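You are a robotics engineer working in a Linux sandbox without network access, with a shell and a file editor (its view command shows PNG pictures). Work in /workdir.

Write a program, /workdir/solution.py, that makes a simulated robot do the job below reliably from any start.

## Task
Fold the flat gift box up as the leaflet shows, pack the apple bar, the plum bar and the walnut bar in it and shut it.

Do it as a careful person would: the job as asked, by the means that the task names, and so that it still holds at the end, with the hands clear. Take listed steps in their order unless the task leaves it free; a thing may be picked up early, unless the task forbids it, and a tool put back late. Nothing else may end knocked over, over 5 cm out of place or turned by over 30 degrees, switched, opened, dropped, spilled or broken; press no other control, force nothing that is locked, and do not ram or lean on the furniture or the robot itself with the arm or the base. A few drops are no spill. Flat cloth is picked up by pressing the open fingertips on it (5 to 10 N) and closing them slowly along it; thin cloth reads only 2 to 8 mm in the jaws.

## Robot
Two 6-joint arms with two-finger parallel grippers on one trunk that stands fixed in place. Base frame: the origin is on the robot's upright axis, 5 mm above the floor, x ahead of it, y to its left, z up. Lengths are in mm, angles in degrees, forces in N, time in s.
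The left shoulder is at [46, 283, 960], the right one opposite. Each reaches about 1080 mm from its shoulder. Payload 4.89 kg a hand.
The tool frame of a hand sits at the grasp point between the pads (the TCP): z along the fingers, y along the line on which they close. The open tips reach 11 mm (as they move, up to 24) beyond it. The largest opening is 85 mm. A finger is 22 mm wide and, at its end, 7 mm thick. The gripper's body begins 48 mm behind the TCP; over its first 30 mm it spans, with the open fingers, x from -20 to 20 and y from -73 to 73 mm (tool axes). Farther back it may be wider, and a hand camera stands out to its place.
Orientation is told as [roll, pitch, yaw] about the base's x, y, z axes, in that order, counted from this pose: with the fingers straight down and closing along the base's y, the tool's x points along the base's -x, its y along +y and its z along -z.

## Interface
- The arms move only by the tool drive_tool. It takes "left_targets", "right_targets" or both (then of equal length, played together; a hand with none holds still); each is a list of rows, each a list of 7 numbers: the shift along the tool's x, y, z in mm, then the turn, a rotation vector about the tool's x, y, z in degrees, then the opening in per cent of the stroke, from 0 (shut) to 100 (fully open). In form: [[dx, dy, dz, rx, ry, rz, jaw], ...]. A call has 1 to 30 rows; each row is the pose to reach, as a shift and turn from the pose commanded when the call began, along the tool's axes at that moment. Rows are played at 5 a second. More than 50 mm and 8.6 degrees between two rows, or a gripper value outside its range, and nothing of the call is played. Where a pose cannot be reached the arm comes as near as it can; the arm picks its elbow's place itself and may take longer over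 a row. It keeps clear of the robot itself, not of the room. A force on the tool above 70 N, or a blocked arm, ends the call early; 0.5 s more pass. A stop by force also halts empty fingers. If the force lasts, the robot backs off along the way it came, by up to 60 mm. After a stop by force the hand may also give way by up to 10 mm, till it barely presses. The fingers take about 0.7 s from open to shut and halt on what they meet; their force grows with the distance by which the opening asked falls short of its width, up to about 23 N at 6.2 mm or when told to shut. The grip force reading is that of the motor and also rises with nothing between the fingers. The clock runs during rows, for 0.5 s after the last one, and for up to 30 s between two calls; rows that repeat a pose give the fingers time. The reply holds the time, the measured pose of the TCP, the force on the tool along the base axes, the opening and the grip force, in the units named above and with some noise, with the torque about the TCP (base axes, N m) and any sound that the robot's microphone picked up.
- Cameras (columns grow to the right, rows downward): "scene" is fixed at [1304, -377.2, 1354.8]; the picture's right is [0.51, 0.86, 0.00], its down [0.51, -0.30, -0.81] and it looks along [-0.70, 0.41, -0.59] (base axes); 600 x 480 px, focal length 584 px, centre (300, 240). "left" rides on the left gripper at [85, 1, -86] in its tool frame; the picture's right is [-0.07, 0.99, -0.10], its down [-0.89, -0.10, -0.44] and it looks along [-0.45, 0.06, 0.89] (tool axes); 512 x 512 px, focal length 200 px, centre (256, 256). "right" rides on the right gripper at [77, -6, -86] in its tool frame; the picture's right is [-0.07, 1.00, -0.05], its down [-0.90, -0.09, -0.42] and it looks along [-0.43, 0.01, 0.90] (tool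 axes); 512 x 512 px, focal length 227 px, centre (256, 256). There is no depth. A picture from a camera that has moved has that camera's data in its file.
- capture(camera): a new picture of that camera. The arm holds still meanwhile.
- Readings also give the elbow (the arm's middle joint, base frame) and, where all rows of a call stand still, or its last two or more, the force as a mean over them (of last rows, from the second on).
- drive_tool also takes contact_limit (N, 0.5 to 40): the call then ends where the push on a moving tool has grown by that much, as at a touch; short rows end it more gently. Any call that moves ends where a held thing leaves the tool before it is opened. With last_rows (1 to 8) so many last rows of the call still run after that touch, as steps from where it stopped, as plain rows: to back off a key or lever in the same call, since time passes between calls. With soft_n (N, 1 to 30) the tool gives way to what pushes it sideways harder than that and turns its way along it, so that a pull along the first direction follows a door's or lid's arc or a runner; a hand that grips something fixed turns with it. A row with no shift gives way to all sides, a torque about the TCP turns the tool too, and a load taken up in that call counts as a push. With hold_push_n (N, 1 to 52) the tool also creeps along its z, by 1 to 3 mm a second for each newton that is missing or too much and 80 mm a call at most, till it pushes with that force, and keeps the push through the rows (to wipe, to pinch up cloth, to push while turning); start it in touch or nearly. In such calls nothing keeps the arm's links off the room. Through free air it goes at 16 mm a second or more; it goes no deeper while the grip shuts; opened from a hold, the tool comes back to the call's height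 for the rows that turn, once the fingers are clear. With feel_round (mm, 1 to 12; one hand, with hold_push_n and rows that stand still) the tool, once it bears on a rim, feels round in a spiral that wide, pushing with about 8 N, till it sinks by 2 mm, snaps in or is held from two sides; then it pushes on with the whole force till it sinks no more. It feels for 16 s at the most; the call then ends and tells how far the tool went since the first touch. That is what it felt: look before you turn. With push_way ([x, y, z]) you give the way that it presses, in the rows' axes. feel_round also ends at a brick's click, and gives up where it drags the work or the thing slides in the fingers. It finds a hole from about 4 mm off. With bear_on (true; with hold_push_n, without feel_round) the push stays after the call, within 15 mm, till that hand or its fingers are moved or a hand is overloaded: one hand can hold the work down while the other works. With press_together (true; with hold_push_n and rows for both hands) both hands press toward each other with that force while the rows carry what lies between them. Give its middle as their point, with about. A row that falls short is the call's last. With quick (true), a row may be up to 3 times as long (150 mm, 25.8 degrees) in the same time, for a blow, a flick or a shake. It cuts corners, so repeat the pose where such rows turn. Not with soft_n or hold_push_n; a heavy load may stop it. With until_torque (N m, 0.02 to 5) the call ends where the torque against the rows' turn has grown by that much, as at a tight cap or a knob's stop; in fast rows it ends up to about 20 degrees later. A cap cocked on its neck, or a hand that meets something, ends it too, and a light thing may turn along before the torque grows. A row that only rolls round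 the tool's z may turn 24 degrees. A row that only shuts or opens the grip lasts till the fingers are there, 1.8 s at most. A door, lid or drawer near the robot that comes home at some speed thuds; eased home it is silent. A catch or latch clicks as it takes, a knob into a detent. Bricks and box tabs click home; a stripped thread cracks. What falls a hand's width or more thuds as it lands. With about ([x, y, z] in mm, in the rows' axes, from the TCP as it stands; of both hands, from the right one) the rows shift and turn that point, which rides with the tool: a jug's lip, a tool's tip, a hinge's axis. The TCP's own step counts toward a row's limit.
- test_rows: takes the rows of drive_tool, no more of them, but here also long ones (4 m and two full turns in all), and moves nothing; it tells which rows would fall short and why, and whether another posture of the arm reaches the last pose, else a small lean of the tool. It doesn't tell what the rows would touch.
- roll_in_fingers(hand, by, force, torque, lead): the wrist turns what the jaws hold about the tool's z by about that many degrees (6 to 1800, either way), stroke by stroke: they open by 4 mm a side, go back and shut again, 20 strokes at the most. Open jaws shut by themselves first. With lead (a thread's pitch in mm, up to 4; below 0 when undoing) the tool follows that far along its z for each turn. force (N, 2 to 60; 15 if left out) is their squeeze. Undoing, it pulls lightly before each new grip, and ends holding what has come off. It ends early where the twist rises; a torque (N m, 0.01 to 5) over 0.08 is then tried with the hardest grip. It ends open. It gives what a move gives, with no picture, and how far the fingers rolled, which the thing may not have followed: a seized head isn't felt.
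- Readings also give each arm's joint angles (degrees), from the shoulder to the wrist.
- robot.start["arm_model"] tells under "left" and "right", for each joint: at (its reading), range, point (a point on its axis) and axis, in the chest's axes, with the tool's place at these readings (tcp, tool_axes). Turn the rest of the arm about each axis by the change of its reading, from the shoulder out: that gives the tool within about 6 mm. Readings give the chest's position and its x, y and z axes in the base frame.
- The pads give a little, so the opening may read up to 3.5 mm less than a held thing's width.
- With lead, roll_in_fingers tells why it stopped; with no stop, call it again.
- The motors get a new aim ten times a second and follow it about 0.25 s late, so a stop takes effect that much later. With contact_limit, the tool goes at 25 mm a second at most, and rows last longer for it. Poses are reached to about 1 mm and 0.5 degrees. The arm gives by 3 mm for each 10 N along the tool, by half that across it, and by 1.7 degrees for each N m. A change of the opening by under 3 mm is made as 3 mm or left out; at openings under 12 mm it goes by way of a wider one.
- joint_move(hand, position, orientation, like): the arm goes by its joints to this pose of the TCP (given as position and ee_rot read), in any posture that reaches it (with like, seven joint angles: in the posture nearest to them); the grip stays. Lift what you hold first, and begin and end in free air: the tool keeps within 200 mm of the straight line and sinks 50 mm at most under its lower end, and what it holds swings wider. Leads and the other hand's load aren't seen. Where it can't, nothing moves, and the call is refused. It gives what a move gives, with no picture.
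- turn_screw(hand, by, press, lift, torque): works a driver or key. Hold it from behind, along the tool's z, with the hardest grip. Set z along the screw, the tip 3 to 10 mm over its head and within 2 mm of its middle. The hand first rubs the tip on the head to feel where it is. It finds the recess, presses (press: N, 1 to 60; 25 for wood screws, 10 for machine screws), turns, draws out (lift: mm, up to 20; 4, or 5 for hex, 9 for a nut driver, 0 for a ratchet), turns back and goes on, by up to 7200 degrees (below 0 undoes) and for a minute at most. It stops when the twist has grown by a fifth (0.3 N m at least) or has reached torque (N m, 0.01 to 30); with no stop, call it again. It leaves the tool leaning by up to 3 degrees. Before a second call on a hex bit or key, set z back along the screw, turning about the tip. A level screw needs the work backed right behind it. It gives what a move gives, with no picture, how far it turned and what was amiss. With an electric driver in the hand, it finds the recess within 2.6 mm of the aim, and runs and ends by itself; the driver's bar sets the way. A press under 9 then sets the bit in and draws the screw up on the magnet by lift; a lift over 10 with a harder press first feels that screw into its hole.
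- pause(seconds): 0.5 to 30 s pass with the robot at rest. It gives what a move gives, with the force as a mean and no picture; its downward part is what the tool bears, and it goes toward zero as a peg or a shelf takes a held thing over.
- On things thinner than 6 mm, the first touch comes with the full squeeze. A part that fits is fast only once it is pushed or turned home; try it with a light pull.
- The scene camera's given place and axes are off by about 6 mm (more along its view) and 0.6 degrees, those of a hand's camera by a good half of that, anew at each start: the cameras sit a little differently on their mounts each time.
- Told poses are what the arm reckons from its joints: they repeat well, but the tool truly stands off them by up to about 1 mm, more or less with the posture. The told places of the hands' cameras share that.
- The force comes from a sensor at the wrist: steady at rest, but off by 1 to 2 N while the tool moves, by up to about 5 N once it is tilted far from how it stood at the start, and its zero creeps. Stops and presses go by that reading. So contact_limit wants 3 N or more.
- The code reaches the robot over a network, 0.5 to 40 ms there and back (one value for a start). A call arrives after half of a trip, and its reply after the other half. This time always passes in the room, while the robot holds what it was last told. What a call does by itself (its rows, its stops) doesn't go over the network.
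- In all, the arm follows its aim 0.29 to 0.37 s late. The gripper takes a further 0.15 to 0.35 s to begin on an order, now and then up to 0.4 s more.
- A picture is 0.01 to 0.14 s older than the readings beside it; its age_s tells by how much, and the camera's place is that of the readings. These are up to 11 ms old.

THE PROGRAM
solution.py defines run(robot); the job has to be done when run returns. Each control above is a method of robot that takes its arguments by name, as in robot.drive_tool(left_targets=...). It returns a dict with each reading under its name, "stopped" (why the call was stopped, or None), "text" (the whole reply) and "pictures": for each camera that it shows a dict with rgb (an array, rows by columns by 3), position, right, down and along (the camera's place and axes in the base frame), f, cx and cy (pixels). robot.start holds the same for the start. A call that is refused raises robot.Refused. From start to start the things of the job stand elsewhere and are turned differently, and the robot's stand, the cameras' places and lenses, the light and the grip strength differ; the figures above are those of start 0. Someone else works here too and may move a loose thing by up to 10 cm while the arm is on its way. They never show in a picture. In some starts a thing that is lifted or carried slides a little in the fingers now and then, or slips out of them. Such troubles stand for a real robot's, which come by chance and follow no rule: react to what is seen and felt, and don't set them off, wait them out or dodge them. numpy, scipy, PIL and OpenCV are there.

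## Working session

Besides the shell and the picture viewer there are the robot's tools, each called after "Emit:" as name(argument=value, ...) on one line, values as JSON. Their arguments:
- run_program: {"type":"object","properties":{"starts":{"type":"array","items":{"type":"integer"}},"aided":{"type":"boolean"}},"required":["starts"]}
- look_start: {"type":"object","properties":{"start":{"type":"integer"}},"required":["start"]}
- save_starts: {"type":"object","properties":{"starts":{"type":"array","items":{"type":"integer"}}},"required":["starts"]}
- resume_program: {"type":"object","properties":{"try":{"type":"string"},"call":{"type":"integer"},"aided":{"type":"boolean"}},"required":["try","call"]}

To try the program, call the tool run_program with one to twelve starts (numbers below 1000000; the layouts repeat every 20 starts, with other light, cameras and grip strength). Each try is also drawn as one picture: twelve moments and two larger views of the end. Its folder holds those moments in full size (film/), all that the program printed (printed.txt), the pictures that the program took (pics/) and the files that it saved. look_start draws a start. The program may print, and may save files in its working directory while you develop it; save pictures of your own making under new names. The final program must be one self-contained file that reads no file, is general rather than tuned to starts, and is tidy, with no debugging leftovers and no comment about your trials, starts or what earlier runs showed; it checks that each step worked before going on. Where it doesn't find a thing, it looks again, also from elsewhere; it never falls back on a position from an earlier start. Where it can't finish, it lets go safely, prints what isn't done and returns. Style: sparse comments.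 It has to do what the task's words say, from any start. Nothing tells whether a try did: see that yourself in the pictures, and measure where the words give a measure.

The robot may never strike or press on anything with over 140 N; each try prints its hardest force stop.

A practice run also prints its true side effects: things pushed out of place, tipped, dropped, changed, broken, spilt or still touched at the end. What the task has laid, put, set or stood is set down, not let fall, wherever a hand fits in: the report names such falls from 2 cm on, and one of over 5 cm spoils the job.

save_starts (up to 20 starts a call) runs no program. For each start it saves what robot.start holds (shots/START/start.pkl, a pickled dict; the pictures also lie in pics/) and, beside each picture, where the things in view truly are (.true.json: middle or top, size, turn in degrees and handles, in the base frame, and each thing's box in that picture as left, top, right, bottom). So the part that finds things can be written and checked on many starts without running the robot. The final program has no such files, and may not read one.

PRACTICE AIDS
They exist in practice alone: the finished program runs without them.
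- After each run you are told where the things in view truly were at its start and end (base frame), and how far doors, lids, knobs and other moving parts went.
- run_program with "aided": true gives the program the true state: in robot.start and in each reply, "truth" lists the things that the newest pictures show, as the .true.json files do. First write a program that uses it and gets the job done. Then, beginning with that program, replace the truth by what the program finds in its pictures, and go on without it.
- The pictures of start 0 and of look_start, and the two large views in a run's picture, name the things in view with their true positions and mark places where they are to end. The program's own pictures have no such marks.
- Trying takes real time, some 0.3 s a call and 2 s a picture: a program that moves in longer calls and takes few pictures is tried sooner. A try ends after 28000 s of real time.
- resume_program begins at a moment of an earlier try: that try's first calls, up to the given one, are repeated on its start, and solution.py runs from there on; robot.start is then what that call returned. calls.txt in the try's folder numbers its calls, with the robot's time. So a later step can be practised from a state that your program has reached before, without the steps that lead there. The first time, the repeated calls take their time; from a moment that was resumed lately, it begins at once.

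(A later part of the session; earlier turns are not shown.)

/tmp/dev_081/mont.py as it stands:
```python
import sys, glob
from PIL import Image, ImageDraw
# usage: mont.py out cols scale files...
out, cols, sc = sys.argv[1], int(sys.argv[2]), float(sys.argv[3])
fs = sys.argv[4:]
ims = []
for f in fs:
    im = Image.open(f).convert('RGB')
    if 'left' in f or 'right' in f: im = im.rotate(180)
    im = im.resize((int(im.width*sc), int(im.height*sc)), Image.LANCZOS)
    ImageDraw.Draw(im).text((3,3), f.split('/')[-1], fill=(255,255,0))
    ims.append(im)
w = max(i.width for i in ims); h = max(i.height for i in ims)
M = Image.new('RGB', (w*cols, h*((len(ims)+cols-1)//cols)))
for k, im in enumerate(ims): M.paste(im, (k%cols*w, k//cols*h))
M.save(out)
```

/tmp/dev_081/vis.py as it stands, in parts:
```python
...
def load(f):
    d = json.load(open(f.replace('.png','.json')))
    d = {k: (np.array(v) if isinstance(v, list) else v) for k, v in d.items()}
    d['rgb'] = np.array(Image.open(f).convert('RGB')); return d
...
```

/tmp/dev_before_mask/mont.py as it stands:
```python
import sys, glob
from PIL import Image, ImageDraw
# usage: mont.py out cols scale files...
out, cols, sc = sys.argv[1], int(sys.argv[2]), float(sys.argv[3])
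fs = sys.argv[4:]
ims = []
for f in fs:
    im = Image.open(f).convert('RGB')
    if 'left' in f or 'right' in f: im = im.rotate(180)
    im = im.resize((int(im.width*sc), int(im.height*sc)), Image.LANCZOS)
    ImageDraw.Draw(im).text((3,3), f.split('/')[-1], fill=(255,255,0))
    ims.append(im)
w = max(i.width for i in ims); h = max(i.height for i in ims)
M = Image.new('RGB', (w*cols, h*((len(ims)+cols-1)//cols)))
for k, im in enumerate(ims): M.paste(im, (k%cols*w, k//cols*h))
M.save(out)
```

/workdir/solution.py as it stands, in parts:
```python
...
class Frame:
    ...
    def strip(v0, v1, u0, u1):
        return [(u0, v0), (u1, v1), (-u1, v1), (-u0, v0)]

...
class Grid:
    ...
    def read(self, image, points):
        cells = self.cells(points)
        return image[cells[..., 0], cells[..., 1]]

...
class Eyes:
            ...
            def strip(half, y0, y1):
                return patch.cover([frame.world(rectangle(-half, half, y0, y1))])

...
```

View /tmp/ends_088.png

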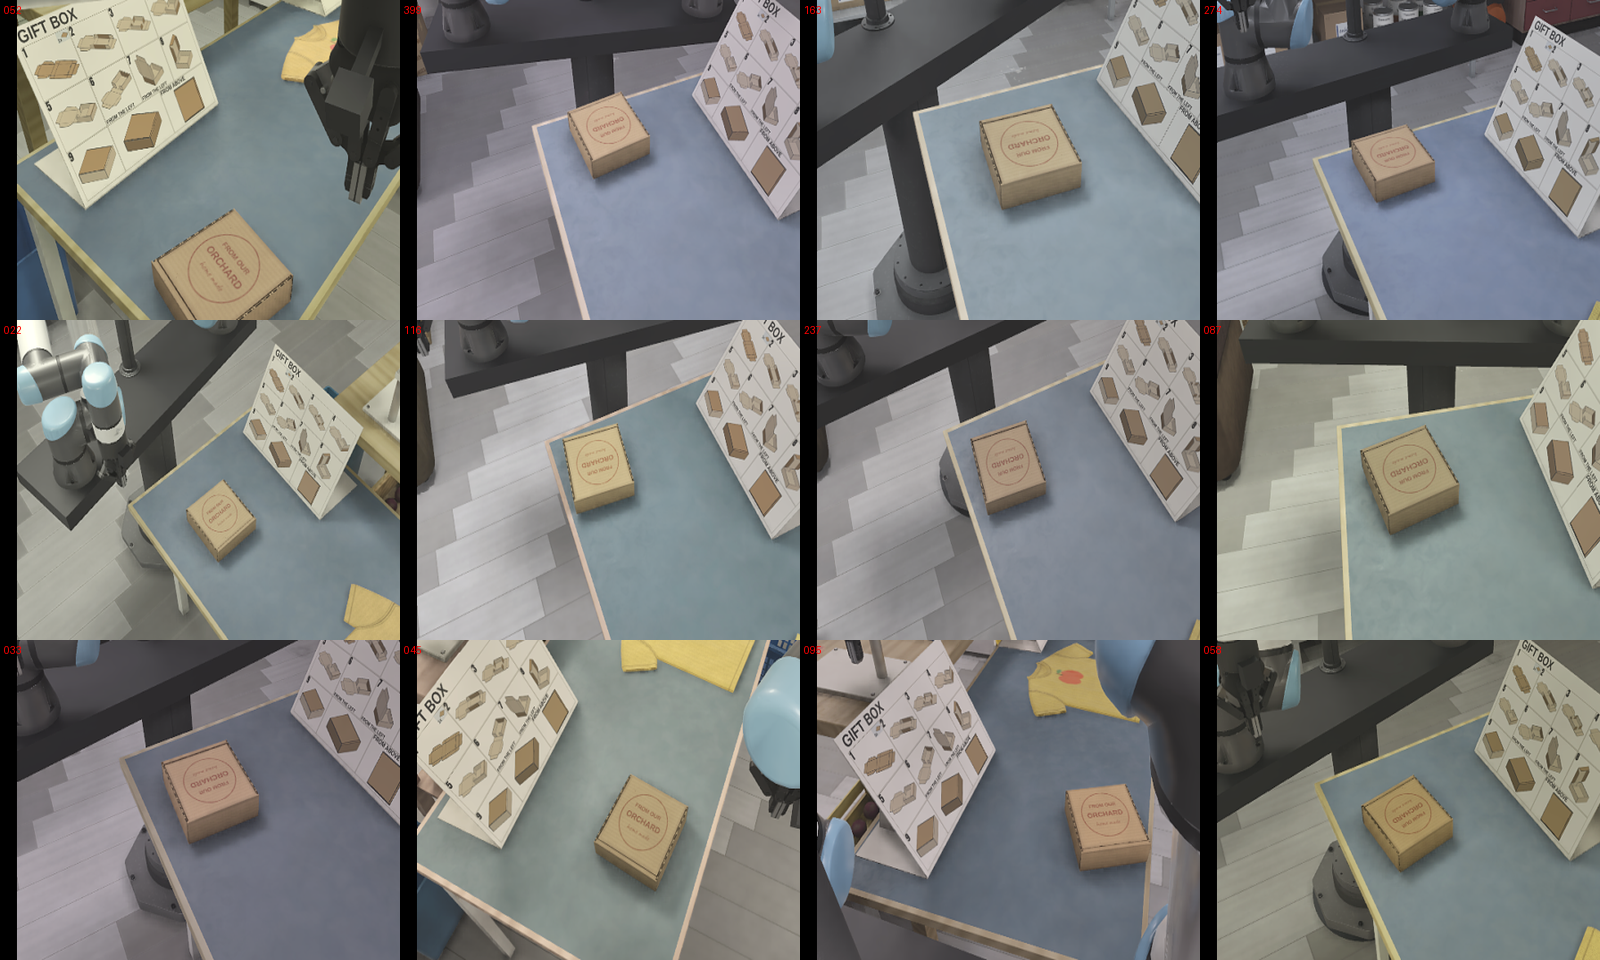

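View /tmp/packed_088.png

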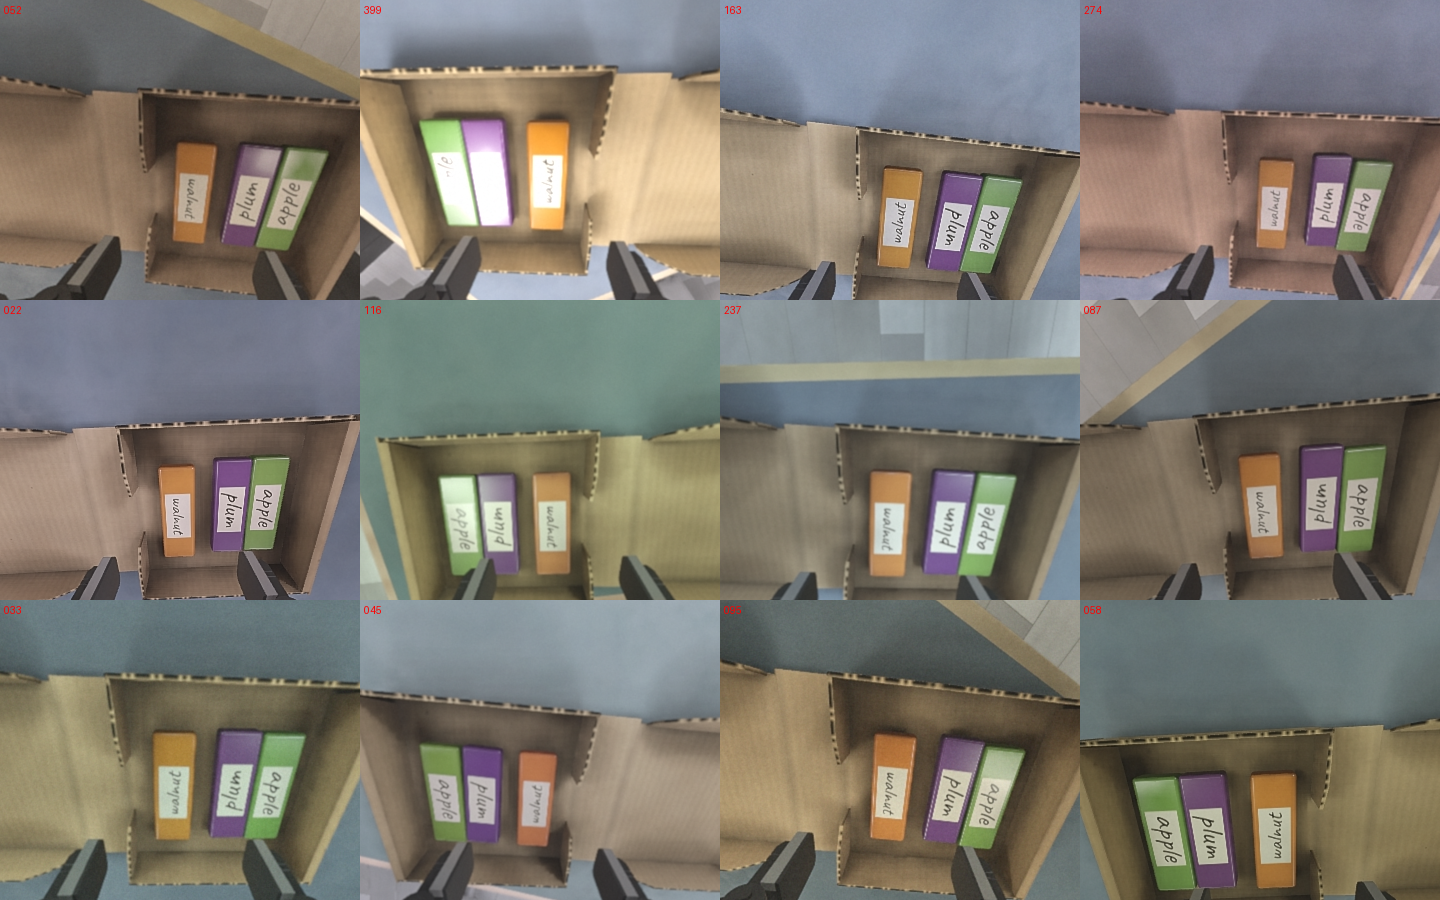

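```bash
cd /workdir; md5sum solution.py; python3 - <<'X'
import glob,os,collections
c=collections.defaultdict(lambda:[0,[]])
for d in sorted(glob.glob('runs/*')):
    f=d+'/solution.py'
    if not os.path.exists(f): continue
    s=open(f).read()
    if 'stand_clear' in s and 'dev only' not in s:
        p=open(d+'/printed.txt').read().strip(); k=d[5:8]; c[k][0]+=1
        if p: c[k][1].append((d[14:],p[:60]))
for k,v in c.items(): print(k,v)
print('no truth in log:', [d[5:] + (' DONE' if 'DONE' in open(d+'/log.txt').read() else ' not done') for d in sorted(glob.glob('runs/*')) if os.path.exists(d+'/log.txt') and ' |' not in open(d+'/log.txt').read()][-8:])
X
python3 - <<'X'
import glob,cv2,numpy as np,json
d='/workdir/runs/088_start206399/'
fs=sorted(glob.glob(d+'pics/*scene.png')); j=json.load(open(fs[0][:-4]+'.json'))
p=np.array([605,422,879.])-j['position']; z=p@j['along']; x=int(j['cx']+j['f']*(p@j['right'])/z); y=int(j['cy']+j['f']*(p@j['down'])/z)
def crop(f): return np.float32(cv2.imread(f,0)[max(y-35,0):y+35,x-35:x+35])
a=crop(fs[0]); w=cv2.createHanningWindow(a.shape[::-1],cv2.CV_32F)
print(x,y,[(f.split('/')[-1][:3],tuple(np.round(cv2.phaseCorrelate(a.copy(),crop(f),w)[0],1).tolist())) for f in fs])
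X
```

```text
53b877bce5b4bb694d0e2a19846812d3  solution.py
029 [1, []]
030 [1, [('19', '10 the right hand was held up rt by 24.0 mm and 6.0 degrees)')]]
066 [12, []]
067 [12, [('219', 'Stopped: an ear would not stay bent. Not done: folding the e')]]
070 [12, []]
071 [10, [('875002', 'Stopped: the flat box could not be measured. Not done: findi')]]
080 [12, [('5003', 'Stopped: the right hand was held up. Not done: folding the b'), ('545', 'Stopped: a panel would not lift off the table. Not done: fol')]]
087 [12, []]
088 [12, []]
no truth in log: ['007_start0 not done', '054_start42 not done']
472 167 [('000', (0.0, 0.0)), ('028', (-0.0, -0.1)), ('051', (-0.0, -0.0)), ('080', (-0.0, -0.1)), ('142', (0.0, -0.0)), ('163', (-0.0, -0.0)), ('173', (0.0, -0.0)), ('201', (-0.0, -0.0)), ('206', (0.0, 0.0)), ('209', (-0.0, -0.0)), ('216', (0.0, -0.0)), ('253', (-0.1, -0.2)), ('267', (-0.0, -0.2)), ('291', (0.1, 0.0)), ('306', (-0.0, -0.0)), ('318', (-0.0, -0.0)), ('326', (-0.0, 0.0)), ('338', (-0.0, -0.0)), ('351', (0.1, -0.2)), ('361', (-0.0, -0.1)), ('366', (-0.0, -0.1)), ('374', (1.5, -0.1)), ('384', (1.5, -0.2)), ('387', (1.6, -0.1)), ('394', (1.5, -0.1)), ('427', (1.5, -0.2)), ('443', (1.5, -0.2))]
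```

```bash
cd /workdir && d=runs/088_start206399; for f in $d/pics/36[1-9]_*.json $d/pics/37[0-9]_*.json; do case $f in *true*) continue;; esac; python3 -c "
import json,sys; j=json.load(open('$f')); print('$f'.split('/')[-1], [round(x) for x in j['position']])"; done; python3 dev/mont.py /tmp/lf.png 4 0.7 $(ls $d/pics/36[5-9]_*.png $d/pics/37[0-4]_*.png); cat dev/d_reach.py; cat runs/007_start0/printed.txt | head -3; grep -c . runs/054_start42/log.txt
```

```text
361_scene.json [1329, -38, 1424]
363_left.json [923, 247, 940]
364_left.json [923, 247, 940]
365_right.json [348, -476, 1167]
366_scene.json [1329, -38, 1424]
368_left.json [866, 331, 930]
373_left.json [640, 96, 921]
374_scene.json [1329, -38, 1424]
# ---------------------------------------------------------------- reach

BASES = {"left": vec(60, 420, 960), "right": vec(60, -420, 960)}
UPPER_ARM, FOREARM, WRIST_SIDE, WRIST_LINK, TOOL_LENGTH = 425.0, 392.0, 134.0, 100.0, 242.0
HAND_BALLS = np.array([(0, 0, 8, 15), (0, 20, -30, 22), (0, -20, -30, 22), (0, 45, -62, 24), (0, -45, -62, 24),
                       (0, 0, -95, 42), (-20, 0, -130, 42), (0, 0, -170, 45), (0, 0, -215, 45), (78, 0, -100, 26)], float)
LEAFLET_HALF, LEAFLET_SLOPE = 210.0, vec(0, 153, 265)
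Posture = namedtuple("Posture", "spare span roll balls radii")


def posture(hand, pos, rot):
    """Reach to spare and in use (mm), wrist roll and covering balls of an arm at any array of tool poses."""
    def dot(a, b):
        return (a * b).sum(-1)

    side, base = (1 if hand == "left" else -1), BASES[hand]
    fingers = rot[..., 2]
    centre = pos - TOOL_LENGTH * fingers - base
    radius = np.maximum(np.hypot(centre[..., 0], centre[..., 1]), WRIST_SIDE)
    pan = np.arctan2(centre[..., 1], centre[..., 0]) + side * np.arcsin(WRIST_SIDE / radius)
    ahead = np.stack([np.cos(pan), np.sin(pan), 0 * pan], -1)
    left = np.cross(UP, ahead)
    link = np.cross(fingers, left)
    link /= np.linalg.norm(link, axis=-1, keepdims=True)
    knee = centre - WRIST_LINK * link
    out, up = dot(knee, ahead), knee[..., 2]
    span = np.hypot(out, up)
    rise = np.arctan2(up, out) + np.arccos(np.clip(
        (UPPER_ARM ** 2 + span ** 2 - FOREARM ** 2) / (2 * UPPER_ARM * span), -1, 1))
    elbow = UPPER_ARM * (ahead * np.cos(rise)[..., None] + UP * np.sin(rise)[..., None])
    wrist, inward = knee + side * 127 * left, -side * 138 * left
    links = [(inward, inward + elbow, 70, 9), (inward + elbow, elbow, 74, 4), (elbow, wrist, 64, 10),
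             (wrist + side * 20 * left, wrist, 64, 1), (wrist, knee, 57, 4), (knee, centre, 57, 3),
             (centre, centre - 20 * fingers, 57, 2)]
    balls = [base + a + t * (b - a) for a, b, _, count in links for t in np.linspace(0, 1, count)]
    balls += [pos + rot @ ball[:3] for ball in HAND_BALLS]
    radii = np.r_[[r for _, _, r, count in links for _ in range(count)], HAND_BALLS[:, 3]]
    roll = np.degrees(np.arctan2(dot(rot[..., 1], link), -dot(rot[..., 0], link)))
    trunk = base[0] + np.minimum(knee[..., 0], centre[..., 0]) - np.interp(up, [-120, -100, -88], [210, 180, 130])
    shoulder = out - np.interp(up, [-120, -80, 20, 130], [178, 150, 150, 97])
    spare = np.minimum.reduce([UPPER_ARM + FOREARM - span, shoulder, trunk, 4 * (175 - np.abs(roll))])
    return Posture(spare, span, roll, np.stack(balls, -2), radii)


def leaflet_gap(leaflet, points):
    if leaflet is None:
        return np.full(points.shape[:-1], np.inf)
    p = leaflet.local(points)
    height = np.clip(p @ LEAFLET_SLOPE / (LEAFLET_SLOPE @ LEAFLET_SLOPE), 0, 1)
    nearest = np.clip(p[..., :1], -LEAFLET_HALF, LEAFLET_HALF) * X + height[..., None] * LEAFLET_SLOPE
    return np.linalg.norm(p - nearest, axis=-1)


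def arms_gap(one, other):
    """The room between two arms, less a margin round their thick links."""
    radii = one.radii + 25 * (one.radii > 60)
    return np.min([(np.linalg.norm(one.balls - other.balls[..., [i], :], axis=-1) - radii).min(-1) - radius
                   for i, radius in enumerate(radii)], 0)


def lack(value, wanted):
    return np.maximum(wanted - value, 0) ** 2


def stacked(poses):
    return np.array([p.pos for p in poses]), np.array([p.rot for p in poses])


def bar_gap(bar, points):
    beyond = np.abs(bar.frame.local(points)) - (bar.length / 2, bar.width / 2, BAR_HEIGHT)
    return np.linalg.norm(np.maximum(beyond, 0), axis=-1) + np.minimum(beyond.max(-1), 0)


def finger_points(pose):
    """Points on the outside of the fingertips and knuckles."""
    levels = [(11, 0, 0), (11, 13, 6), (18, 31, 43)]
    points = [(x * half, y * (pose.gap / 2 + out), tip_reach(pose.gap) - up)
              for half, out, up in levels for x in (-1, 0, 1) for y in (-1, 1)]
    return pose.pos + np.array(points) @ pose.rot.T


4
```

View /tmp/lf.png

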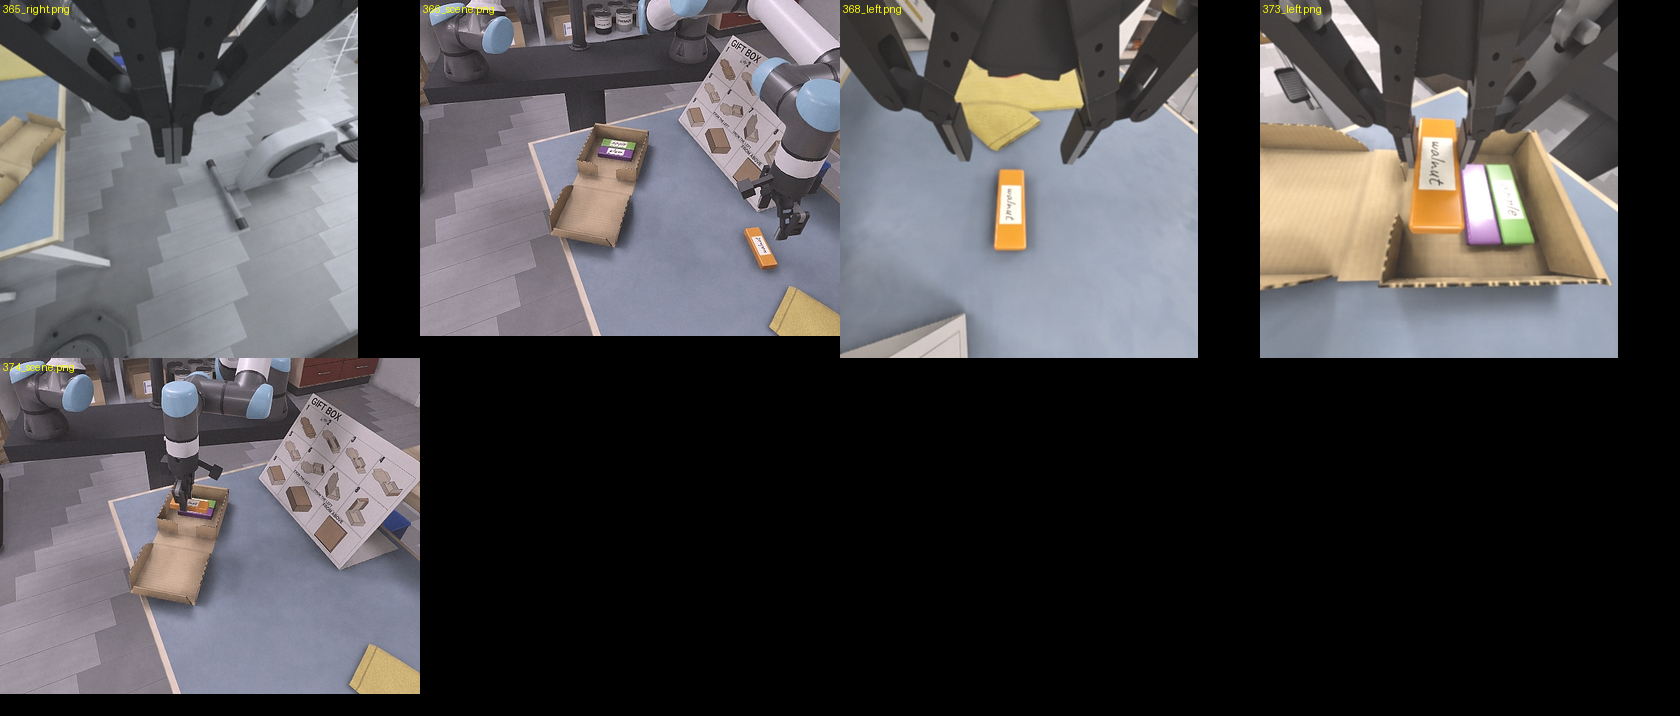

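```bash
cd /workdir && for d in runs/00[1-9]_* runs/029_* runs/030_* runs/054_start42; do echo "$d lines=$(wc -l < $d/solution.py) truth=$(grep -c truth $d/solution.py) calls=$(wc -l < $d/calls.txt)"; done; cat runs/054_start42/log.txt | cut -c1-120; python3 -c "import ast;ast.parse(open('solution.py').read())" && md5sum solution.py
```

```text
runs/002_start0 lines=82 truth=3 calls=25
runs/003_start0 lines=110 truth=2 calls=24
runs/004_start0 lines=123 truth=2 calls=26
runs/005_start0 lines=124 truth=2 calls=39
runs/006_start0 lines=113 truth=2 calls=52
runs/007_start0 lines=112 truth=2 calls=14
runs/008_start0 lines=112 truth=2 calls=43
runs/009_start0 lines=111 truth=2 calls=47
runs/029_start0 lines=1347 truth=0 calls=150
runs/030_start19 lines=1345 truth=0 calls=363
runs/054_start42 lines=1620 truth=8 calls=292
1 run cap left
2 run cap right
3 run cap scene
4 run 456s l(12.3,192.6,7.2) F(2.6,3.2,35.8) g48 r(-134.7,224.1,1.9) F(-0.1,0.3,-0.7)
53b877bce5b4bb694d0e2a19846812d3  solution.py
```

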